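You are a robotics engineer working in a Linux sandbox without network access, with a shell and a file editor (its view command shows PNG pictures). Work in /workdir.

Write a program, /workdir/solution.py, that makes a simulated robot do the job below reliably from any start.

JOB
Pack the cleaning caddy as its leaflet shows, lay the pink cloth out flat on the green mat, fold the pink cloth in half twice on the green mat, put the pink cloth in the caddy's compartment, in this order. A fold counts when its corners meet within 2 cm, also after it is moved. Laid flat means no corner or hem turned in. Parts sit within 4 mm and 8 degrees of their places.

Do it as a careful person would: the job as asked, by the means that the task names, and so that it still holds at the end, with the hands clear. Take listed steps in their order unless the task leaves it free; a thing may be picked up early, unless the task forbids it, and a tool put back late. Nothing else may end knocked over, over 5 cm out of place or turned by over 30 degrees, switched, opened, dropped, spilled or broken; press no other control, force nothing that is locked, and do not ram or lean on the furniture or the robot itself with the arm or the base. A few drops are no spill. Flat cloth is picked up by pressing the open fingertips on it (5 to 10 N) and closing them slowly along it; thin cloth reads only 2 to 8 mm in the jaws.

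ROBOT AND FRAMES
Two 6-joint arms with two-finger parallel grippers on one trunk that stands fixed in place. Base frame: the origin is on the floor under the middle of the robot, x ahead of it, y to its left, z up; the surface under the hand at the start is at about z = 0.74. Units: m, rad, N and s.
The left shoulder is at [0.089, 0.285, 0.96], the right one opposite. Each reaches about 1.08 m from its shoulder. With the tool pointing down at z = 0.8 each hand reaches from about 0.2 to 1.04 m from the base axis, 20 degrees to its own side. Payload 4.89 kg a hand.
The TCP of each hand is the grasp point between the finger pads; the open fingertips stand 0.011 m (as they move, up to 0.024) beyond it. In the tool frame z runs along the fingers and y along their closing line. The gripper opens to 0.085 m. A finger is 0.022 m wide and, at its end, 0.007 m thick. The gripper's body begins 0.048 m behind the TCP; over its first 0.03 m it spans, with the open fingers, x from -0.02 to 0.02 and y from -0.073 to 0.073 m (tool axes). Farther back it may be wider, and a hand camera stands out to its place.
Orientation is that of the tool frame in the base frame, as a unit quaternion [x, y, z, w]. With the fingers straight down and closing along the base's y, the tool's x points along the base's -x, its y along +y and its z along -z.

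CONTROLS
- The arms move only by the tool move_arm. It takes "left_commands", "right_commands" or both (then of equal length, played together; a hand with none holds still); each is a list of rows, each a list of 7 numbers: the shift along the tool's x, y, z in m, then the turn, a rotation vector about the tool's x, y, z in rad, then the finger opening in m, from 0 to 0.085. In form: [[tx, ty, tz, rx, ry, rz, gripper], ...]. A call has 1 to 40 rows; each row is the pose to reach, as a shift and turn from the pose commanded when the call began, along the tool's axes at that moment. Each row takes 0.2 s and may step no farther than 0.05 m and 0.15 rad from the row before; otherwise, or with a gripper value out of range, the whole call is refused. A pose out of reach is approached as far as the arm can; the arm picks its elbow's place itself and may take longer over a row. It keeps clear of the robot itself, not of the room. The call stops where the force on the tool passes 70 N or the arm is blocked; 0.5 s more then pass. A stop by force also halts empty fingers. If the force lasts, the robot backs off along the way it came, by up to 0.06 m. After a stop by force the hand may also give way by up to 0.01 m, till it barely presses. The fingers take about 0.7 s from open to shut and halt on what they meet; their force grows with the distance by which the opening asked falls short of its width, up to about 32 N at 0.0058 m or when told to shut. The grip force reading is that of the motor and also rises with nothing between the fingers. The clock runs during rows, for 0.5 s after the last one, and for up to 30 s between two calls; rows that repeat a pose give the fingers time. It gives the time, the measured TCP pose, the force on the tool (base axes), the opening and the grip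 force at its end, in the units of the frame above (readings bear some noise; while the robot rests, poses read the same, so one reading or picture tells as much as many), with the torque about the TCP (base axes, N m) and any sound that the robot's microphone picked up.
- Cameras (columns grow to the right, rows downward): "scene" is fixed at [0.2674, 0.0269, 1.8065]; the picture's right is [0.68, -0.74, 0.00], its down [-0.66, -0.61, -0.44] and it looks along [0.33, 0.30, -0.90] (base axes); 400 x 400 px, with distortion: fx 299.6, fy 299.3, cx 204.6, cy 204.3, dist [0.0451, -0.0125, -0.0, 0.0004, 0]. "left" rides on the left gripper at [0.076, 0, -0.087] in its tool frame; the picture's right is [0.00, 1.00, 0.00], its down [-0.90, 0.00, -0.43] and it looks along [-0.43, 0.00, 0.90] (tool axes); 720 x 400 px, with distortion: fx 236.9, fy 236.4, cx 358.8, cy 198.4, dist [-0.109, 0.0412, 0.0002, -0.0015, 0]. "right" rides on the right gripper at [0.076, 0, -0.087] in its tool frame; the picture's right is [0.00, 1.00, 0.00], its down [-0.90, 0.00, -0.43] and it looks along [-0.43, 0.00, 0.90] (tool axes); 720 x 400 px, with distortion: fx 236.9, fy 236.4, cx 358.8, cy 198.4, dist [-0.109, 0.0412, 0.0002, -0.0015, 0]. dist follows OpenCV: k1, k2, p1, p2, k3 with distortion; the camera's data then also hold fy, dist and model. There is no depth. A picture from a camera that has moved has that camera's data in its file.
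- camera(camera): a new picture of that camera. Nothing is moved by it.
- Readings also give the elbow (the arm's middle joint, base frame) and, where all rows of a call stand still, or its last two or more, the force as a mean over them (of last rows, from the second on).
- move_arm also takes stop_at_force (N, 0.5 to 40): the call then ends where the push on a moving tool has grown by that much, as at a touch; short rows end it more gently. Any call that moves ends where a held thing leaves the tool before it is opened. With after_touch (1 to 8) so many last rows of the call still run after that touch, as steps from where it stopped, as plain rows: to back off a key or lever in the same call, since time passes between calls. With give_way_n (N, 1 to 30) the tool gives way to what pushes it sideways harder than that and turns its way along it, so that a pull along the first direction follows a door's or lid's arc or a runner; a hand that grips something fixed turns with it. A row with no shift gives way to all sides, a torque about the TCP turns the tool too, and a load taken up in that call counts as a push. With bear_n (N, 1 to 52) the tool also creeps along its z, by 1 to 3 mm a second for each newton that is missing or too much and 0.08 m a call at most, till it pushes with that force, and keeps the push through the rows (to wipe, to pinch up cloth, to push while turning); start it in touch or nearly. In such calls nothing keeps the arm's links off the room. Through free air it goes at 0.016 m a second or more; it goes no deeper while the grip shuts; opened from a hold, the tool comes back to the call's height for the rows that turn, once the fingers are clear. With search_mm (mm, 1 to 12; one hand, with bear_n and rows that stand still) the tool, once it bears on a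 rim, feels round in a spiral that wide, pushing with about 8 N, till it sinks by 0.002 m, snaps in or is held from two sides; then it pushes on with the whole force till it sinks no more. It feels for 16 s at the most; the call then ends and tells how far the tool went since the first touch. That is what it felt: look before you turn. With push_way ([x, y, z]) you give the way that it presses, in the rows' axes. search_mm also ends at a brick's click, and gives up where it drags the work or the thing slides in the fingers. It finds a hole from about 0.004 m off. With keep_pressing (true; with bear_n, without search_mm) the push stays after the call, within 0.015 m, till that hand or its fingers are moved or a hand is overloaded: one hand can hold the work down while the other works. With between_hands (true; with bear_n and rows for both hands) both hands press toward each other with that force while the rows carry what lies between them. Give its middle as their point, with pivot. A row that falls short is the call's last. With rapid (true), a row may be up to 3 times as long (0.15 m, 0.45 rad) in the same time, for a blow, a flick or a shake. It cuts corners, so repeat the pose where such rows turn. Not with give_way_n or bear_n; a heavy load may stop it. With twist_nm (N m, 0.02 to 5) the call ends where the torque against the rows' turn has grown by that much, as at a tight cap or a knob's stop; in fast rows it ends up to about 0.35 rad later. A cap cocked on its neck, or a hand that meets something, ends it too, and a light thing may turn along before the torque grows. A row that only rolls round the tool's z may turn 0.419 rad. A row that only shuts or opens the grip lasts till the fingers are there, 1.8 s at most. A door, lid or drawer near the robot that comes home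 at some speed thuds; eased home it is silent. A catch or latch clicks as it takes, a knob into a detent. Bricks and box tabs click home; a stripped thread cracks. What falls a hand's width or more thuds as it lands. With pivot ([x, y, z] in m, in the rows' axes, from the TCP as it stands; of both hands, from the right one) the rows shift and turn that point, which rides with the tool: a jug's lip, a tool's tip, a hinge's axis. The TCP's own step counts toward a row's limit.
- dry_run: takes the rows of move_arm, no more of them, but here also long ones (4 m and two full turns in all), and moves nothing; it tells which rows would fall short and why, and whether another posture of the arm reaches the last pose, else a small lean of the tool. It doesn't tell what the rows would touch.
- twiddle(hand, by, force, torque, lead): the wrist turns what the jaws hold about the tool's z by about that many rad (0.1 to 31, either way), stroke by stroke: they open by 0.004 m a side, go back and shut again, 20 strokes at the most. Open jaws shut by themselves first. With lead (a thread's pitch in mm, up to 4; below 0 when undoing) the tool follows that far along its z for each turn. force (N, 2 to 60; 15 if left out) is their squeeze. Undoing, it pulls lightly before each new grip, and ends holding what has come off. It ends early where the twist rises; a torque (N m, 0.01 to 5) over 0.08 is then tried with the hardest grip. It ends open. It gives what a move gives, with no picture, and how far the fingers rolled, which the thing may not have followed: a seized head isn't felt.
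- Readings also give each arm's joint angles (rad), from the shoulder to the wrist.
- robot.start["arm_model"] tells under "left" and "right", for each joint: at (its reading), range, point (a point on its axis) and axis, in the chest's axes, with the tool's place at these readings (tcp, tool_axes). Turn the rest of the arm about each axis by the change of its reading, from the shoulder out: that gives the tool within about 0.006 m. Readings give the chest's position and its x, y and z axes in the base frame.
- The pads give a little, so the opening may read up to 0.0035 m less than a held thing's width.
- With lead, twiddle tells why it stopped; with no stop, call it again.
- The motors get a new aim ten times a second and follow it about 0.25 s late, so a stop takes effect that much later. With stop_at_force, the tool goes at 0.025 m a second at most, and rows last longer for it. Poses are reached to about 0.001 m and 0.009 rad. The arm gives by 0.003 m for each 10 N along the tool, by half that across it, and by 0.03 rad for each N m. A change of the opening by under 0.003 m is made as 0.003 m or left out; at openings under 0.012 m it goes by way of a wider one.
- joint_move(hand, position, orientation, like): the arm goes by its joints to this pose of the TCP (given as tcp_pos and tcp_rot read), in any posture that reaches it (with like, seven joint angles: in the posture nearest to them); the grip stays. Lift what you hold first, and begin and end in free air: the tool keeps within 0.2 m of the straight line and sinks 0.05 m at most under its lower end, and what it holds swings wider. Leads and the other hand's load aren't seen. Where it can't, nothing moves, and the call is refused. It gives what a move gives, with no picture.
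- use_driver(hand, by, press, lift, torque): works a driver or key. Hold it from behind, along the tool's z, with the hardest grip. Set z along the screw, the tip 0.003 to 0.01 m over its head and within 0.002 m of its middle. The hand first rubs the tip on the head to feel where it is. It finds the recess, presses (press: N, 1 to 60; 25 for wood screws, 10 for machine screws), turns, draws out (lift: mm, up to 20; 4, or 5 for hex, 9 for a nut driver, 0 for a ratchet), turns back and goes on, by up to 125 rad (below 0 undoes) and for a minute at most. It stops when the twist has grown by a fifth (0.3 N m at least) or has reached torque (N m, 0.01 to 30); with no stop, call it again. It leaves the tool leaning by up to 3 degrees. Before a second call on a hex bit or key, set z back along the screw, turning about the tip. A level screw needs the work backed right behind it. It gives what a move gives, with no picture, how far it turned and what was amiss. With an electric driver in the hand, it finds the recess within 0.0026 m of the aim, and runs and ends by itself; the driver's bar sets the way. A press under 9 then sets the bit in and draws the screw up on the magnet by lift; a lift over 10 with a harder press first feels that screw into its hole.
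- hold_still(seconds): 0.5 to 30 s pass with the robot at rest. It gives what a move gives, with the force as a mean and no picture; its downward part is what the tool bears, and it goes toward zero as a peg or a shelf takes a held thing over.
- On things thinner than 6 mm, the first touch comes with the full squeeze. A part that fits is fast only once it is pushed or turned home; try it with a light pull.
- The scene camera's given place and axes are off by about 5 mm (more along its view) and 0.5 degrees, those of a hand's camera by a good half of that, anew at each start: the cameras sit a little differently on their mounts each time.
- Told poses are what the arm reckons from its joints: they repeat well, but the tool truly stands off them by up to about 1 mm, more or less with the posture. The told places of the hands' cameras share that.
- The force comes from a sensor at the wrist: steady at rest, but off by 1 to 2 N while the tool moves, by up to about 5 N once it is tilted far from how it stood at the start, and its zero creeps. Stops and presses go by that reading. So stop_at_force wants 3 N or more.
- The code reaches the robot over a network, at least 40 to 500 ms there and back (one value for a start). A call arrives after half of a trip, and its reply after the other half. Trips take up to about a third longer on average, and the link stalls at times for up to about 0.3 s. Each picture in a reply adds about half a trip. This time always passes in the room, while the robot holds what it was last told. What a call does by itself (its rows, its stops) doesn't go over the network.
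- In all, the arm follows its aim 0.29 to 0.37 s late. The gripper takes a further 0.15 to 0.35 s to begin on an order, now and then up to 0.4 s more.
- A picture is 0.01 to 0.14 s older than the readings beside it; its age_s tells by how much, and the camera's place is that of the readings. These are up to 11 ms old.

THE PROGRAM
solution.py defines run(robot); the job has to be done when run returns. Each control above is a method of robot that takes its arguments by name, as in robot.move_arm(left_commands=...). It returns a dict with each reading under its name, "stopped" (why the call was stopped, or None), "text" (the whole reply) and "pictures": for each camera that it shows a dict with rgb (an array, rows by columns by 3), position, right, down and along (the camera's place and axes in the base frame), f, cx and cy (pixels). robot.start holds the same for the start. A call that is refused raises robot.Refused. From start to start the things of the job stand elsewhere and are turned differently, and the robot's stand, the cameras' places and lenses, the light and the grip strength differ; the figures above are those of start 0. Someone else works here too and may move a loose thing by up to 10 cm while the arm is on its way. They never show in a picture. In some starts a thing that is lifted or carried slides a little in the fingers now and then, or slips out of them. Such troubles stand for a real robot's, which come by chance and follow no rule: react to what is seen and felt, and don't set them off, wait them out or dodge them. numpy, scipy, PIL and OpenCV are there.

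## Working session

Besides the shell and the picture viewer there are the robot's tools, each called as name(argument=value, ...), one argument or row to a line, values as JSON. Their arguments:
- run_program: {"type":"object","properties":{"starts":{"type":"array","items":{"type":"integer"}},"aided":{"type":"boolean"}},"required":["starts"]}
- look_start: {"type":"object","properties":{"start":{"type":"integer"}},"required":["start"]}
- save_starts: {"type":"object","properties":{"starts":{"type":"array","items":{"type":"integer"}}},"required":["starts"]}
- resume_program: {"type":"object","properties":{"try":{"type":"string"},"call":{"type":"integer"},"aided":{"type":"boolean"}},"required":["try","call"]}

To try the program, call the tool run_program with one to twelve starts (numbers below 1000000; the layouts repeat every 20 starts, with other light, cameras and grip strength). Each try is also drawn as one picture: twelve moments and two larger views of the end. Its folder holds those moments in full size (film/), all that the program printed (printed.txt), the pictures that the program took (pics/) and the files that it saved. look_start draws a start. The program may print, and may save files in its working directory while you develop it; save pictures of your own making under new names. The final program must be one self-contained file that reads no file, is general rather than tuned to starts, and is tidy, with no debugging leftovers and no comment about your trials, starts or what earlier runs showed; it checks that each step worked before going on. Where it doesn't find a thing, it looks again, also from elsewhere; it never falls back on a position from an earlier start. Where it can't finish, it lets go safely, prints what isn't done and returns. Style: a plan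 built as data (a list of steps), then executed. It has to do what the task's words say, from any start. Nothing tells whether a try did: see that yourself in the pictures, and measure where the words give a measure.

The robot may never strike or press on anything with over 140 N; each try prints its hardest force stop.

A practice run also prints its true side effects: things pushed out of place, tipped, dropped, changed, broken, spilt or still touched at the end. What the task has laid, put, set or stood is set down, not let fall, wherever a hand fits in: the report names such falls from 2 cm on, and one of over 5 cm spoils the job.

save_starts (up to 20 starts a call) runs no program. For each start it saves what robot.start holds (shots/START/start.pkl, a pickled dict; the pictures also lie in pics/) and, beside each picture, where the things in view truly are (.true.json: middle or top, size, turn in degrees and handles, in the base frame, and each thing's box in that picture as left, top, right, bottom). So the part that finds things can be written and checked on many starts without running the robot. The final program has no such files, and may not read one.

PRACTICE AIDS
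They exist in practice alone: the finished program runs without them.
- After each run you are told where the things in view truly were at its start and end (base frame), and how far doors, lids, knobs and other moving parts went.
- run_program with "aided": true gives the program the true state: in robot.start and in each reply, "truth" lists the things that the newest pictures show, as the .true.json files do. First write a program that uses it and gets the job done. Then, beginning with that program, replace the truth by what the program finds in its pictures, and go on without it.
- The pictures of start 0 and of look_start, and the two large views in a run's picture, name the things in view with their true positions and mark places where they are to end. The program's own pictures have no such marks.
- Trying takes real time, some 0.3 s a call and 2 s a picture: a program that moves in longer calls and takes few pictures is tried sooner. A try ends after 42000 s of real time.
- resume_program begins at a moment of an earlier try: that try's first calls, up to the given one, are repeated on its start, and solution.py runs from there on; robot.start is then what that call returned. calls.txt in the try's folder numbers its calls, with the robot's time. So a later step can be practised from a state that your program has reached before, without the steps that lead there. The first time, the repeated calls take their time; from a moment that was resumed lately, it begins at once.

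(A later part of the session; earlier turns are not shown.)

```bash
cd /workdir; cat dev/a_core.py dev/b_room.py
```

```text
import itertools
from collections import namedtuple

import cv2
import numpy as np
from scipy import ndimage
from scipy.optimize import least_squares
from scipy.spatial.transform import Rotation as Rot

MAT_Z = 0.74
OPEN = 0.085
HANDS = ('left', 'right')
SIDE = {'left': 1.0, 'right': -1.0}
OTHER = {'left': 'right', 'right': 'left'}
UP = np.array([0.0, 0.0, 1.0])
CAMERA = np.array([0.076, 0.0, -0.087])
WRIST_BALL = -3  # the ball at the wrist's bend, where a motor stands out toward the other arm


class Trouble(Exception):
    """A step did not work out."""


class NoWay(Trouble):
    """A hand cannot get to where it should."""


class Rumpled(Trouble):
    """The cloth is not in the shape that the steps so far should have given it."""


# ---------------------------------------------------------------- geometry

def unit(v):
    v = np.asarray(v, float)
    return v / max(np.linalg.norm(v), 1e-9)


def heading(angle):
    return np.array([np.cos(angle), np.sin(angle)])


def angle_of(v):
    return float(np.arctan2(v[1], v[0]))


def wrap(angle):
    return (angle + np.pi) % (2 * np.pi) - np.pi


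def cross2(a, b):
    return a[..., 0] * b[..., 1] - a[..., 1] * b[..., 0]


def at(xy, z):
    return np.array([xy[0], xy[1], z])


def down(yaw=0.0, pitch=0.0):
    """Fingers down, the camera on the side opposite to `yaw`; `pitch` swings the fingers toward `yaw`."""
    return Rot.from_euler('z', yaw) * Rot.from_euler('y', -pitch) * Rot.from_quat([0, 1, 0, 0])


def yaw_of(turn):
    across = turn.apply([0, 1, 0])
    return float(np.arctan2(-across[0], across[1]))


def split_turn(start, end):
    """A turn as a swing about the vertical, which never passes the wrist's end stop, and a tipping of the tool."""
    yaws = yaw_of(start), yaw_of(end)
    tilts = [Rot.from_euler('z', -yaw) * turn for yaw, turn in zip(yaws, (start, end))]
    return yaws[0], tilts[0], yaws[1] - yaws[0], (tilts[0].inv() * tilts[1]).as_rotvec()


def tip_reach(opening):
    """How far the fingertips stand beyond the TCP."""
    return float(np.interp(opening, [0.0, 0.02, 0.04, 0.06, OPEN], [0.0243, 0.024, 0.0225, 0.019, 0.011]))


# ---------------------------------------------------------------- pictures

class Picture:
    """A camera picture with its projection."""

    def __init__(self, data):
        self.rgb = np.asarray(data['rgb'])
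        self.position = np.array(data['position'], float)
        self.axes = Rot.from_matrix(np.array([data['right'], data['down'], data['along']], float).T).as_matrix()
        self.focal = np.array([data['f'], data.get('fy', data['f'])], float)
        self.centre = np.array([data['cx'], data['cy']], float)
        self.dist = np.array(data.get('dist', np.zeros(5)), float)

    def project(self, points):
        """Pixels of base-frame points; points outside the lens's field land far off the picture."""
        q = (np.asarray(points, float) - self.position) @ self.axes
        depth = np.maximum(q[..., 2], 1e-6)
        x, y = np.clip(q[..., 0] / depth, -4, 4), np.clip(q[..., 1] / depth, -4, 4)
        k1, k2, p1, p2, k3 = self.dist
        r2 = x * x + y * y
        gain = np.maximum(1 + r2 * (k1 + r2 * (k2 + r2 * k3)), 0.5)
        return np.stack([x * gain + 2 * p1 * x * y + p2 * (r2 + 2 * x * x),
                         y * gain + p1 * (r2 + 2 * y * y) + 2 * p2 * x * y], -1) * self.focal + self.centre

    def rays(self, pixels):
        lens = np.array([[self.focal[0], 0, self.centre[0]], [0, self.focal[1], self.centre[1]], [0, 0, 1]])
        flat = cv2.undistortPointsIter(np.asarray(pixels, float).reshape(-1, 1, 2), lens, self.dist, None, None,
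                                       (cv2.TERM_CRITERIA_COUNT, 30, 0)).reshape(-1, 2)
        return np.c_[flat, np.ones(len(flat))] @ self.axes.T

    def on_level(self, pixels, z):
        """Where the pixels' rays meet the level plane at height z."""
        rays = self.rays(pixels)
        return (self.position + rays * (z - self.position[2]) / np.minimum(rays[:, 2:], -1e-3))[:, :2]

    def sample(self, layer, points, outside=0.0):
        """Values of a picture layer at base-frame points."""
        pixels = self.project(points).astype(np.float32)
        shape = pixels.shape[:-1]
        pixels = pixels.reshape(shape[0], -1, 2)
        values = cv2.remap(layer, pixels[..., 0], pixels[..., 1], cv2.INTER_LINEAR, borderValue=(outside,) * 3)
        return values.reshape(shape + layer.shape[2:])


class Grid:
    """A level raster of the bench: rows run along x, columns along y."""

    def __init__(self, middle, half, cell):
        self.cell = cell
        self.low = np.asarray(middle, float)[:2] - half
        counts = np.ceil(2 * np.broadcast_to(half, 2) / cell).astype(int) + 1
        self.xy = self.low + cell * np.stack(np.meshgrid(*map(np.arange, counts), indexing='ij'), -1)

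    def points(self, z):
        return np.dstack([self.xy, np.full(self.xy.shape[:2], z)])

    def outline(self, mask):
        """The outline of the mask's largest patch, counter-clockwise, in metres."""
        contours, _ = cv2.findContours(mask.astype(np.uint8), cv2.RETR_EXTERNAL, cv2.CHAIN_APPROX_NONE)
        line = self.low + self.cell * max(contours, key=cv2.contourArea)[:, 0, ::-1]
        return line if cross2(line, np.roll(line, -1, 0)).sum() > 0 else line[::-1]

    def value(self, layer, xy):
        index = np.moveaxis((np.asarray(xy) - self.low) / self.cell, -1, 0)
        return ndimage.map_coordinates(np.asarray(layer, np.float32), index.reshape(2, -1), order=1).reshape(index.shape[1:])


# ---------------------------------------------------------------- arms

class Arm:
    """Kinematics of one arm, for many poses at once."""

    def __init__(self, model, chest, chest_axes):
        to_base = np.array(chest_axes, float).T
        self.moving = [i for i, axis in enumerate(model['axis']) if np.any(axis)]
        self.zero = np.array(model['at'])[self.moving]
        self.limits = np.array(model['range'])[self.moving]
        self.points = np.array(model['point'])[self.moving] @ to_base.T + chest
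        self.axes = np.array([unit(model['axis'][i]) for i in self.moving]) @ to_base.T
        self.tcp = to_base @ model['tcp'] + chest
        self.tool = Rot.from_matrix(to_base @ np.array(model['tool_axes']).T).as_matrix()

    def forward(self, angles):
        """Joint points, joint axes, TCP and tool axes for each row of joint angles."""
        turn, shift = np.tile(np.eye(3), (len(angles), 1, 1)), np.zeros((len(angles), 3))
        points, axes = [], []
        for point, axis, change in zip(self.points, self.axes, (angles - self.zero).T):
            points.append(turn @ point + shift)
            axes.append(turn @ axis)
            turn = turn @ Rot.from_rotvec(change[:, None] * axis).as_matrix()
            shift = points[-1] - turn @ point
        return np.stack(points, 1), np.stack(axes, 1), turn @ self.tcp + shift, turn @ self.tool

    def solve(self, positions, turns):
        """Joint angles for TCP poses in the working posture, and whether each is reached with room to spare."""
        positions = np.atleast_2d(positions)
        turns = np.broadcast_to(turns.as_matrix(), (len(positions), 3, 3))
        angles = np.tile(self.zero, (len(positions), 1))
        for _ in range(30):
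            points, axes, tcp, tool = self.forward(angles)
            miss = np.c_[positions - tcp, 0.3 * Rot.from_matrix(turns @ tool.transpose(0, 2, 1)).as_rotvec()]
            lever = np.dstack([np.cross(axes, tcp[:, None] - points), 0.3 * axes])
            step = np.linalg.solve(lever @ lever.transpose(0, 2, 1) + 1e-4 * np.eye(6), lever @ miss[..., None])[..., 0]
            angles = angles + step / np.maximum(1, np.abs(step).max(1, keepdims=True) / 0.35)
        angles[:, 5] = wrap(angles[:, 5])
        spare = np.array([0.1, 0.1, 0.25, 0.1, 0.1, 0.12])
        inside = ((angles > self.limits[:, 0] + spare) & (angles < self.limits[:, 1] - spare)).all(1)
        return angles, inside & (np.linalg.norm(miss, axis=1) < 5e-4) & (np.sin(angles[:, 4]) > 0.3)

    def reaches(self, position, turn):
        return bool(self.solve(position, turn)[1].all())

    def link_balls(self, angles):
        """Balls (centres, radii) that cover the elbow, the forearm and the wrist."""
        points = self.forward(angles)[0]
        spans = [(2, 3, (0, 0.25, 0.5, 0.75), 0.055), (3, 4, (-0.16, 0.2, 0.6, 1.0), 0.046), (4, 5, (0.5, 1.0), 0.046)]
        centres = [points[:, a] + t * (points[:, b] - points[:, a]) for a, b, shares, _ in spans for t in shares]
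        return np.stack(centres, 1), np.array([radius for _, _, shares, radius in spans for _ in shares])


def hand_balls(opening):
    """Balls (tool-frame centres, radii) that cover the gripper and its camera."""
    half, tip = opening / 2, tip_reach(opening)
    balls = [(0, 0, z, 0.04) for z in (-0.11, -0.14, -0.17, -0.2, -0.24)]
    balls += [(0, 0, -0.07, 0.026), (0.081, 0, -0.097, 0.019), (0.055, 0, -0.11, 0.01)]
    balls += [(-0.043, 0, z, 0.019) for z in (-0.092, -0.112)]
    for s in (-1, 1):
        elbow = np.array([half + 0.019, tip - 0.051])
        shoulder = np.array([np.interp(opening, [0, 0.04, OPEN], [0.055, 0.063, 0.061]), tip - 0.097])
        balls += [(x, s * (half + 0.0055), tip - z, 0.007) for x in (-0.006, 0.006) for z in (0.007, 0.018, 0.03)]
        balls += [(x, s * y, z, 0.011) for x in (-0.006, 0.006) for y, z in np.linspace(elbow, shoulder, 4)]
        balls += [(0, s * 0.022, -0.075, 0.023), (0, s * (half / 2 + 0.012), tip - 0.06, 0.018)]
    balls = np.array(balls)
    return balls[:, :3], balls[:, 3]


class Rig:
    """The robot, moved by base-frame poses."""

    def __init__(self, robot):
        self.robot = robot
        self.reading = robot.start
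        self.grip = {hand: OPEN for hand in HANDS}
        chest = np.array(self.reading['chest position'], float)
        self.arms = {hand: Arm(self.reading['arm_model'][hand], chest, self.reading['chest axes']) for hand in HANDS}

    def position(self, hand):
        return np.array(self.reading[hand + '_tcp_pos'], float)

    def turn(self, hand):
        return Rot.from_quat(self.reading[hand + '_tcp_rot'])

    def width(self, hand):
        return self.reading[hand + '_grip_width']

    def force(self, hand):
        return np.array(self.reading[hand + '_contact_force'], float)

    def send(self, rows, **options):
        """Plays tool-frame rows ({hand: rows}) and tells why they stopped, if they did."""
        commands = {hand + '_commands': np.asarray(rows[hand], float).tolist() for hand in rows}
        self.reading = self.robot.move_arm(**commands, **options)
        for hand in rows:
            self.grip[hand] = float(rows[hand][-1][6])
        return self.reading['stopped']

    def trace(self, ways, step=0.045, spin=0.14):
        """Cuts way points ({hand: [(position, turn, opening), ...]}) into short steps, in time with each other.

        A turn or opening of None stays as it is. Each list begins with the hand's present pose.
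        """
        poses = {hand: [(self.position(hand), self.turn(hand), self.grip[hand])] for hand in ways}
        for stage in zip(*ways.values()):
            legs, count = {}, 1
            for hand, (position, turn, opening) in zip(ways, stage):
                p, r, g = poses[hand][-1]
                yaw, tilt, swing, tip = split_turn(r, r if turn is None else turn)
                legs[hand] = (p, np.asarray(position, float) - p, yaw, tilt, swing, tip, g if opening is None else opening)
                count = max(count, np.linalg.norm(legs[hand][1]) / step, (abs(swing) + np.linalg.norm(tip)) / spin)
            for hand, (p, shift, yaw, tilt, swing, tip, opening) in legs.items():
                poses[hand] += [(p + t * shift, Rot.from_euler('z', yaw + t * swing) * tilt * Rot.from_rotvec(t * tip), opening)
                                for t in np.linspace(0, 1, int(np.ceil(count)) + 1)[1:]]
        return poses

    def follow(self, ways, step=0.045, spin=0.14, rest=0, **options):
        """Leads the hands together through their way points. Returns the reason of a stop, or None."""
        poses = {hand: way + way[-1:] * rest for hand, way in self.trace(ways, step, spin).items()}
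        first, total = 1, len(next(iter(poses.values())))
        while first < total:
            rows = {}
            for hand, way in poses.items():
                origin, back = way[first - 1][0], way[first - 1][1].inv()
                rows[hand] = np.array([[*back.apply(p - origin), *(back * r).as_rotvec(), g] for p, r, g in way[first:first + 40]])
            turned = np.max([np.linalg.norm(block[:, 3:6], axis=1) for block in rows.values()], axis=0)
            count = int(np.argmax(turned > 2.6)) or len(turned)
            stopped = self.send({hand: block[:count] for hand, block in rows.items()}, **options)
            first += count
            if not stopped and max(np.linalg.norm(way[first - 1][0] - self.position(hand)) for hand, way in poses.items()) > 0.025:
                stopped = 'a hand has fallen short of its place'
            if stopped:
                return stopped
        return None

    def go(self, hand, position, turn=None, opening=None, **options):
        return self.follow({hand: [(position, turn, opening)]}, **options)

    def fingers(self, hands, openings, **options):
        """Works the fingers through these openings, one a row, while the tools stand."""
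        return self.send({hand: [[0, 0, 0, 0, 0, 0, opening] for opening in openings] for hand in hands}, **options)


def remount(picture, turn, shift):
    """Corrects a picture's pose by a small turn and shift in the camera's own axes."""
    picture.position = picture.position + picture.axes @ shift
    picture.axes = picture.axes @ turn.as_matrix()



# ---------------------------------------------------------------- the room

class Cylinder:
    """A round thing: the middle of its foot, its axis, radius and length."""

    def __init__(self, foot, axis, radius, length):
        self.foot, self.axis, self.radius, self.length = np.asarray(foot, float), unit(axis), radius, length
        self.middle = self.foot + self.axis * length / 2

    def distance(self, points):
        along = (points - self.foot) @ self.axis
        radial = np.linalg.norm(points - self.foot - along[..., None] * self.axis, axis=-1) - self.radius
        axial = np.abs(along - self.length / 2) - self.length / 2
        return np.hypot(np.maximum(radial, 0), np.maximum(axial, 0)) + np.minimum(np.maximum(radial, axial), 0)


class Caddy:
    """The caddy's place: its own x runs from the front to the back, its y toward the wells."""

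    HALF = np.array([0.103, 0.165])
    RIM_Z, FOAM_Z, FLOOR_Z = MAT_Z + 0.03, MAT_Z + 0.03, MAT_Z + 0.005
    COMPARTMENT, COMPARTMENT_HALF = np.array([0.0, -0.062]), 0.099

    def __init__(self, middle, yaw):
        self.middle, self.yaw = np.asarray(middle, float), yaw

    def place(self, own):
        own = np.asarray(own, float)
        return self.middle + own[..., :1] * heading(self.yaw) + own[..., 1:2] * heading(self.yaw + np.pi / 2)

    def own(self, xy):
        return (xy[..., :2] - self.middle) @ np.array([heading(self.yaw), heading(self.yaw + np.pi / 2)]).T

    def distance(self, points):
        outside = np.concatenate([np.abs(self.own(points)) - self.HALF, points[..., 2:] - self.RIM_Z], -1)
        hollow = np.minimum(self.COMPARTMENT_HALF - np.abs(self.own(points) - self.COMPARTMENT).max(-1), points[..., 2] - self.FLOOR_Z + 0.004)
        return np.maximum(np.linalg.norm(np.maximum(outside, 0), axis=-1) + np.minimum(outside.max(-1), 0), hollow)


class Room:
    """What the arms have to keep clear of."""

    def __init__(self, wall_y, boards_x):
        self.wall_y, self.boards_x = wall_y, boards_x
        self.things = {}

    def clearance(self, centres, radii, skip=()):
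        """The least gap between the balls of each pose and the room."""
        x, y, z = np.moveaxis(centres, -1, 0)
        gaps = [self.wall_y - 0.012 - y, z - MAT_Z + 0.004,
                np.maximum(0.95 * (self.boards_x - x) + 0.3 * (z - MAT_Z), z - MAT_Z - 0.28)]
        gaps += [thing.distance(centres) for name, thing in self.things.items() if name not in skip]
        return (np.min(gaps, axis=0) - radii).min(-1)


def body_balls(rig, hand, positions, turns, opening, load=None):
    """The balls of the hand, its load and its arm at these poses, and whether each pose is reached."""
    angles, reached = rig.arms[hand].solve(positions, turns)
    own, radii = hand_balls(opening)
    if load is not None:
        own, radii = np.r_[own, load[0]], np.r_[radii, load[1]]
    centres = np.atleast_2d(positions)[:, None] + own @ np.swapaxes(turns.as_matrix(), -1, -2)
    links, link_radii = rig.arms[hand].link_balls(angles)
    return np.concatenate([centres, links], 1), np.r_[radii, link_radii + 0.015], reached


def room_for(rig, room, hand, positions, turns, opening, load=None, skip=()):
    """The clearance at each of these poses; a pose out of reach has none."""
    centres, radii, reached = body_balls(rig, hand, positions, turns, opening, load)
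    return np.where(reached, room.clearance(centres, radii, skip), -1.0)


def travel(rig, room, hand, position, turn, opening=None, load=None, skip=()):
    """Takes the hand to a pose by the simplest clear way: level, higher up, farther from the wall, or aslant."""
    here, position = rig.position(hand), np.asarray(position, float)
    width = rig.grip[hand] if opening is None else max(opening, rig.grip[hand])
    ways, options = [], []
    for aside, rise in itertools.product((0, 0.08, 0.16, 0.25), (0, 0.04, 0.09, 0.15)):
        level, limit = max(here[2], position[2]) + rise, max(here[1], position[1]) - aside
        ways.append([(at(here, level), None), ((here[0], min(here[1], limit), level), None),
                     ((position[0], min(position[1], limit), level), turn), (at(position, level), turn), (position, turn)])
    ways += [[(here + rise * UP, None), (here + [-back, 0, rise + back], None), (position, turn)] for rise in (0.04, 0) for back in (0, 0.08)]
    for way in ways:
        way = [(p, r, opening) for i, (p, r) in enumerate(way)
               if i == 2 or np.linalg.norm(np.subtract(p, way[i - 1][0] if i else here)) > 1e-3]
        poses = rig.trace({hand: way}, step=0.02)[hand]
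        gaps = room_for(rig, room, hand, np.array([p for p, _, _ in poses]), Rot.concatenate([r for _, r, _ in poses]),
                        width, load, skip)
        options.append((gaps[1:].min() - min(0.012, max(gaps[0], -0.02) - 0.002, max(gaps[-1], -0.012) - 0.002), way))
        if options[-1][0] >= 0:
            break
    margin, way = max(options, key=lambda option: option[0])
    if margin < -0.008:
        raise NoWay('no clear way for the %s hand' % hand)
    stopped = rig.follow({hand: way})
    if stopped:
        raise Trouble(stopped)
```

```bash
cd /workdir/dev; for v in v3 v4 v5 v6 v7 v8; do echo "=== $v"; ls $v; done; cat notes.py | head -60; ls ../runs
```

```text
=== v3
a_core.py
b_room.py
c_sight.py
d_items.py
e_common.py
f_bench.py
g_pack.py
h_outline.py
i_cloth.py
i_cloth_v1.py
i_cloth_v2.py
j_fold.py
z_debug.py
=== v4
a_core.py
b_room.py
c_sight.py
d_items.py
e_common.py
f_bench.py
g_pack.py
h_outline.py
i_cloth.py
i_cloth_v1.py
i_cloth_v2.py
j_fold.py
z_debug.py
=== v5
a_core.py
b_room.py
c_sight.py
d_items.py
e_common.py
f_bench.py
g_pack.py
h_outline.py
i_cloth.py
i_cloth_v1.py
i_cloth_v2.py
j_fold.py
k_plan.py
z_debug.py
=== v6
a_core.py
b_room.py
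c_sight.py
d_items.py
e_common.py
f_bench.py
g_pack.py
h_outline.py
i_cloth.py
i_cloth_v1.py
i_cloth_v2.py
j_fold.py
k_plan.py
z_debug.py
=== v7
a_core.py
b_room.py
c_sight.py
d_items.py
e_common.py
f_bench.py
g_pack.py
h_outline.py
i_cloth.py
i_cloth_v1.py
i_cloth_v2.py
j_fold.py
k_plan.py
z_debug.py
=== v8
a_core.py
b_room.py
c_sight.py
d_items.py
e_common.py
f_bench.py
g_pack.py
h_outline.py
i_cloth.py
i_cloth_v1.py
i_cloth_v2.py
j_fold.py
k_plan.py
z_debug.py
import sys,pickle,cv2,numpy as np
# usage: notes.py run cols scale filter...
N=pickle.load(open(sys.argv[1]+'/notes.pkl','rb')); cols=int(sys.argv[2]); sc=float(sys.argv[3])
ims=[]
for tag,pic,*_ in N:
    if any(f in tag for f in sys.argv[4:]):
        im=np.ascontiguousarray(cv2.rotate(np.asarray(pic['rgb'])[:,:,::-1],cv2.ROTATE_180)[:,140:580]); cv2.putText(im,tag,(5,390),0,0.6,(0,255,255),2); ims.append(im)
while len(ims)%cols: ims.append(np.zeros_like(ims[0]))
cv2.imwrite('/workdir/my/a.png',cv2.resize(np.vstack([np.hstack(ims[i:i+cols]) for i in range(0,len(ims),cols)]),None,fx=sc,fy=sc,interpolation=cv2.INTER_AREA))
002_start1
003_start0
004_start0
004_start10
005_start8
006_start19
007_start11
007_start14
007_start19
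007_start39
008_start19
009_start19
010_start19
011_start19
012_start19
013_start19
014_start19
015_start19
016_start19
017_start0
017_start3
018_start1
018_start12
018_start13
018_start2
018_start5
018_start6
018_start7
018_start9
019_start104
019_start105
019_start111
019_start115
019_start117
019_start118
020_start104
021_start200
021_start201
021_start202
021_start203
021_start204
021_start205
021_start206
021_start207
021_start208
021_start209
021_start210
021_start211
022_start212
022_start213
022_start214
022_start215
022_start216
022_start217
022_start218
022_start219
022_start220
022_start221
022_start222
022_start228
023_start19
024_start19
025_start19
026_start19
027_start19
028_start19
029_start19
030_start19
031_start19
032_start300
032_start301
032_start302
032_start303
032_start304
032_start305
032_start306
032_start307
032_start308
032_start309
032_start310
032_start311
033_start19
034_start19
035_start301
036_start301
037_start301
038_start301
039_start412
039_start413
039_start414
039_start415
039_start416
039_start417
039_start418
039_start419
039_start420
039_start422
039_start425
039_start429
040_start301
```

```bash
cd /workdir/dev; sed -n 1,110p v6/j_fold.py; for r in r5 r6 r7 r8 r9 r10 r11; do echo "--- $r"; cat $r.py; done
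```

```text
# ---------------------------------------------------------------- folding and stowing

def framed(outline, toward):
    """The fitted corners, so ordered that the last two lie toward this direction, and how far the outline strays."""
    corners, stray = outline.frame()
    first = np.argmin((corners + np.roll(corners, -1, 0)) @ toward)
    return np.roll(corners, -first, 0), stray


def see_folded(bench, near, floor=MAT_Z):
    """Looks at the cloth from close by and checks that it has the shape that its folds so far should give it."""
    outline = bench.cloth = see_cloth(bench, near, 0.28, floor + 0.004 * bench.folds, -np.pi / 2 if bench.folds == 1 else 0.0)
    corners, stray = framed(outline, heading(0))
    sides = np.linalg.norm(corners - np.roll(corners, -1, 0), axis=1)
    log('   folded? sides', sides.round(4), 'stray %.4f' % stray)
    if stray > 0.02 or np.abs(sides - CLOTH / np.array([2, bench.folds] * 2)).max() > 0.025:
        raise Rumpled('the fold is not neat')


def plan_drape(bench, inset, opening, way, end, stations):
    """How both hands can pinch the cloth's middle line, lift it and lay it down along `way`, with the fold at `end`."""
    rig, plans = bench.rig, []
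    corners, _ = framed(bench.cloth, heading(0))
    left, right = (corners[0] + corners[3]) / 2, (corners[1] + corners[2]) / 2
    across, middle, half = unit(left - right), (left + right) / 2, np.linalg.norm(left - right) / 2 - inset
    for flips in itertools.product((0, np.pi), repeat=2):
        spots = {hand: Spot(middle + half * SIDE[hand] * across, SIDE[hand] * across, flip, opening) for hand, flip in zip(HANDS, flips)}
        for swing in wrap(angle_of(way) - angle_of(across) + np.array([-0.5, 0.5]) * np.pi):
            if abs(swing) > 2.0 or not all(wrist_allows(hand, spot.yaw, spot.yaw + swing) for hand, spot in spots.items()):
                continue
            lift, lay = {}, {}
            for hand, spot in spots.items():
                lift[hand] = [tip_pose(rig, hand, at(middle + share * (end - stations[0][0] * way - middle)
                                                     + half * SIDE[hand] * heading(angle_of(across) + share * swing), MAT_Z + 0.17),
                                       down(spot.yaw + share * swing)) for share in np.linspace(0, 1, 2 + int(abs(swing) / 0.28))]
                lay[hand] = laying_way(rig, hand, end + half * SIDE[hand] * heading(angle_of(across) + swing), way, spot.yaw + swing, stations)
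            gap = leeway(bench, {hand: approach + lift[hand] + lay[hand] for hand, approach in pinch_ways(bench, spots).items()})
            if gap > -0.015:
                plans.append((min(gap, 0.01) - 0.001 * sum(abs(spot.yaw) for spot in spots.values()), spots, lift, lay))
    log('   drapes', [round(float(plan[0]), 3) for plan in plans])
    if not plans:
        raise Rumpled('the middle of the cloth is out of reach')
    return max(plans, key=lambda plan: plan[0])[1:]


def drape(bench, inset, opening, way, end, stations):
    """Lifts the cloth by its middle line, so that its halves hang together, and lays them down."""
    rig = bench.rig
    spots, lift, lay = plan_drape(bench, inset, opening, way, end, stations)
    bench.folds += 1
    pinch(bench, spots)
    show(bench, 'pinched'); film(bench, 'pinched', HANDS if bench.folds == 2 else ())
    carry(rig, {hand: lift[hand][:1] for hand in HANDS}, step=0.03)
    show(bench, 'lifted'); film(bench, 'lifted', HANDS if bench.folds == 2 else ())
    carry(rig, {hand: lift[hand][1:] + lay[hand][:1] for hand in HANDS}, step=0.03, rest=4)
    show(bench, 'hang')
    carry(rig, {hand: lay[hand][1:] for hand in HANDS}, step=0.025, rest=1)
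    show(bench, 'laid'); film(bench, 'laid', HANDS if bench.folds == 2 else ())
    let_go(rig, HANDS, 0.025)
    see_folded(bench, end - 0.065 * way)


def fold_once(bench):
    """Lays the fold on the left."""
    end = np.maximum(bench.zone.middle + [0, 0.075], [0.575, -np.inf])
    drape(bench, 0.018, 0.04, heading(np.pi / 2), end,
          ((0.2, 0.17, 0), (0.18, 0.132, 0), (0.12, 0.095, 0), (0.04, 0.017, 0.5), (0, 0.014, 0.5)))


def fold_again(bench):
    """Draws the hanging halves over the bench's front edge, so that the closed corner comes to lie next to the caddy."""
    end = np.array([bench.zone.front + 0.165, bench.zone.left - 0.115])
    drape(bench, 0.015, TRIAL['gather'], heading(0), end, ((0.215, 0.17, 0), (0.215, 0.07, 0.7), (0.1, 0.035, 0.7), (0, 0.016, 0.7)))


def stow(bench):
    """Pinches the folded cloth by its closed corner and draws it over the rim into the compartment, corner to corner."""
    rig = bench.rig
    bench.find_caddy()
    see_folded(bench, bench.cloth.middle)
    caddy, corners = bench.caddy, bench.cloth.corners()
    corner = corners[np.argmax(corners @ heading(np.pi / 4))]
    out = unit(corner - bench.cloth.middle)
    spot = Spot(corner - TRIAL['depth'] * out, out, 0, TRIAL['opening'])
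    middle, way = caddy.place(Caddy.COMPARTMENT), heading(caddy.yaw + np.pi / 4)
    gate = caddy.place(Caddy.COMPARTMENT + [-0.065, -0.075])
    stations = ((spot.xy + 0.015 * unit(gate - spot.xy), 0.055, spot.yaw), (gate, 0.06, (angle_of(gate - spot.xy) + spot.yaw) / 2),
                (middle + 0.02 * way, 0.045, angle_of(way)), (middle + 0.085 * way, 0.018, angle_of(way)))
    pinch(bench, {'left': spot})
    show(bench, 'pinched'); film(bench, 'pinched', ['left'])
    for xy, rise, yaw in stations:
        carry(rig, {'left': [tip_pose(rig, 'left', at(xy, MAT_Z + rise), down(yaw))]}, step=0.015)
        show(bench, 'drawn'); film(bench, 'drawn', ['left'])
    let_go(rig, ['left'], 0.03)
    see_folded(bench, middle, Caddy.FLOOR_Z)
    log('   in caddy', np.abs(caddy.own(bench.cloth.line) - Caddy.COMPARTMENT).max(0), bench.cloth.middle - middle)
    if np.abs(caddy.own(bench.cloth.line) - Caddy.COMPARTMENT).max() > Caddy.COMPARTMENT_HALF + 0.003:
        raise Rumpled('the cloth is not inside the compartment')
--- r5
def run(robot):
    robot = Spy(robot); bench = setup19(robot); rig = bench.rig
    bench.cloth = see_cloth(bench, bench.zone.middle, 0.28, MAT_Z + 0.004, -np.pi / 2)
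    for step in (fold_again, stow):
        try: log('==', step.__name__); step(bench)
        except Trouble as e: log('TROUBLE', e); print('TROUBLE', step.__name__, e); break
    print('clock', robot.clock)
--- r6
def trial(bench, opening, force, dx, last, unload=False, n=4):
    rig = bench.rig; c = truth_corners(bench)[0][:, :2]; mx = c[:, 0].mean() + dx; y0 = c[:, 1].mean(); inset = 0.015
    log('== trial', opening, force, dx, last, unload)
    spots = {'left': Spot(np.array([mx, y0 - inset]), heading(np.pi / 2), np.pi, opening), 'right': Spot(np.array([mx, y0 - inset - 0.118]), heading(-np.pi / 2), np.pi, opening)}
    ways = pinch_ways(bench, spots)
    rig.follow({h: w[1:] for h, w in ways.items()} if rig.position('left')[2] < 0.82 else ways)
    rows = lambda ops: {h: [[0, 0, 0, 0, 0, 0, o] for o in ops] for h in HANDS}
    rig.send(rows([opening] * 2 + list(np.linspace(opening, 0.012, n)) + ([] if unload else [last] * 2)), bear_n=force)
    if unload: rig.follow({h: [(rig.position(h) + 0.002 * UP, None, None)] for h in HANDS}); rig.fingers(HANDS, [last])
    show(bench, 'pinched')
    rig.follow({h: [(rig.position(h) + 0.05 * UP, None, None)] for h in HANDS}, step=0.02); film(bench, 'o%d f%d l%d' % (1000 * opening, force, 1000 * last)); show(bench, 'up')
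    rig.follow({h: [(rig.position(h) - 0.045 * UP, None, None)] for h in HANDS}, step=0.02)
    rig.send(rows([last] * 2 + list(np.linspace(0.012, opening + 0.02, 5))), bear_n=5)
    rig.follow({h: [(rig.position(h) + 0.02 * UP, None, None)] for h in HANDS}); show(bench, 'back')
def run(robot):
    robot = Spy(robot); bench = setup19(robot); rig = bench.rig
    bench.cloth = see_cloth(bench, bench.zone.middle, 0.28, MAT_Z + 0.004, -np.pi / 2)
    trial(bench, 0.045, 7, 0, 0.004)
    trial(bench, 0.045, 7, 0, 0, True)
    trial(bench, 0.045, 7, 0.004, 0)
    trial(bench, 0.052, 7, 0, 0)
    trial(bench, 0.037, 7, 0, 0)
    trial(bench, 0.07, 7, 0, 0, n=7)
--- r7
def run(robot):
    global VARIANT
    robot = Spy(robot); bench = setup19(robot); rig = bench.rig; VARIANT = 0
    outline = see_cloth(bench); flatness(outline)
    routine, plan, held = next_move(bench, outline, [], False); log('MOVE', routine.__name__); routine(bench, *plan)
    for step in (lay_flat, fold_once):
        try: log('==', step.__name__); step(bench)
        except Trouble as e: log('TROUBLE', e); print('TROUBLE', step.__name__, e); break
--- r8
def trial(bench, opening, last, dx=0):
    rig = bench.rig; c = truth_corners(bench)[0][:, :2]; mx = c[:, 0].mean() + dx; y0 = c[:, 1].mean(); inset = 0.015
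    log('== trial', opening, last, time.strftime('%H:%M:%S'))
    spots = {'left': Spot(np.array([mx, y0 - inset]), heading(np.pi / 2), 0, opening), 'right': Spot(np.array([mx, y0 - inset - 0.118]), heading(-np.pi / 2), 0, opening)}
    part_hands(bench, pinch_ways(bench, spots))
    rows = lambda ops: {h: [[0, 0, 0, 0, 0, 0, o] for o in ops] for h in HANDS}
    forces = lambda: log('   GRIP', [rig.reading[h + '_gripper_force'] for h in HANDS])
    rig.send(rows([opening] * 2 + list(np.linspace(opening, last, 5))), bear_n=7); forces()
    show(bench, 'pinched')
    rig.follow({h: [(rig.position(h) + 0.07 * UP, None, None)] for h in HANDS}, step=0.025, rest=3); forces(); film(bench, 'o%d l%.1f' % (1000 * opening, 1000 * last)); show(bench, 'up')
    rig.follow({h: [(rig.position(h) - 0.06 * UP, None, None)] for h in HANDS}, step=0.03)
    rig.fingers(HANDS, [0.03])
    c = truth_corners(bench)[0][:, :2]
    ends = {'left': Spot(np.array([c[:, 0].max() - 0.03, y0 - 0.06]), heading(0), 0, 0.06), 'right': Spot(np.array([c[:, 0].min() + 0.03, y0 - 0.06]), heading(np.pi), np.pi, 0.06)}
    smooth(bench, [(ends, (0.3 - np.ptp(c[:, 0])) / 2 + 0.005)])
def run(robot):
    robot = Spy(robot); bench = setup19(robot); rig = bench.rig
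    bench.cloth = see_cloth(bench, bench.zone.middle, 0.28, MAT_Z + 0.004, -np.pi / 2)
    for last in RNG.permutation([0.0065, 0.008, 0.0095])[:2]: trial(bench, 0.045, last)
--- r9
def run(robot):
    robot = Spy(robot); bench = setup_at(robot, 0, 0); rig = bench.rig
    bench.cloth = see_cloth(bench); flatness(bench.cloth)
    for step in (fold_once, fold_again, stow):
        try: log('==', step.__name__); step(bench)
        except Trouble as e: log('TROUBLE', e); print('TROUBLE', step.__name__, e); break
    print('clock', robot.clock)
--- r10
def run(robot):
    robot = Spy(robot); bench = setup_at(robot, 0, 0); rig = bench.rig
    o = see_cloth(bench, np.array([0.676, 0.033]), 0.3); flatness(o); TRIAL['cut'] = -1
    c = cut_corners(o); TRIAL['cut'] = 0.006
    brush(bench, *max(c, key=lambda k: k[0] @ [1, 1]))
    o = see_cloth(bench, o.middle, 0.3); flatness(o); cut_corners(o)
    routine, plan, held = next_move(bench, o, [], False, True); log('MOVE', routine.__name__); routine(bench, *plan)
    global ROUNDS
    ROUNDS = 4
    try: lay_flat(bench)
    except Trouble as e: log('TROUBLE', e)
    print('clock', robot.clock)
--- r11
def run(robot):
    global ROUNDS
    robot = Spy(robot); bench = setup_at(robot, 0, 0); rig = bench.rig
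    for want in (1, -1, 1):
        o = see_cloth(bench); flatness(o); cut_corners(o)
        tips = sorted(o.tips(), key=lambda t: t.angle)[:4]
        pairs = [(a, b) for a, b in itertools.combinations(tips, 2) if 0.25 < np.linalg.norm(a.xy - b.xy) < 0.32]
        plans = [p for p in (plan_spread(bench, o, a, b, False) for a, b in pairs) if p]
        plan = max(plans, key=lambda p: p[3] * want); log('   MOVE spread')
        try: spread(bench, *plan)
        except Trouble as e: log('TROUBLE', e); lay_down(bench); break
    ROUNDS = 4
    try:
        for step in (lay_flat, fold_once, fold_again):
            log('==', step.__name__); step(bench)
    except Trouble as e: log('TROUBLE', e); print('TROUBLE', step.__name__, e)
    print('clock', robot.clock)
```

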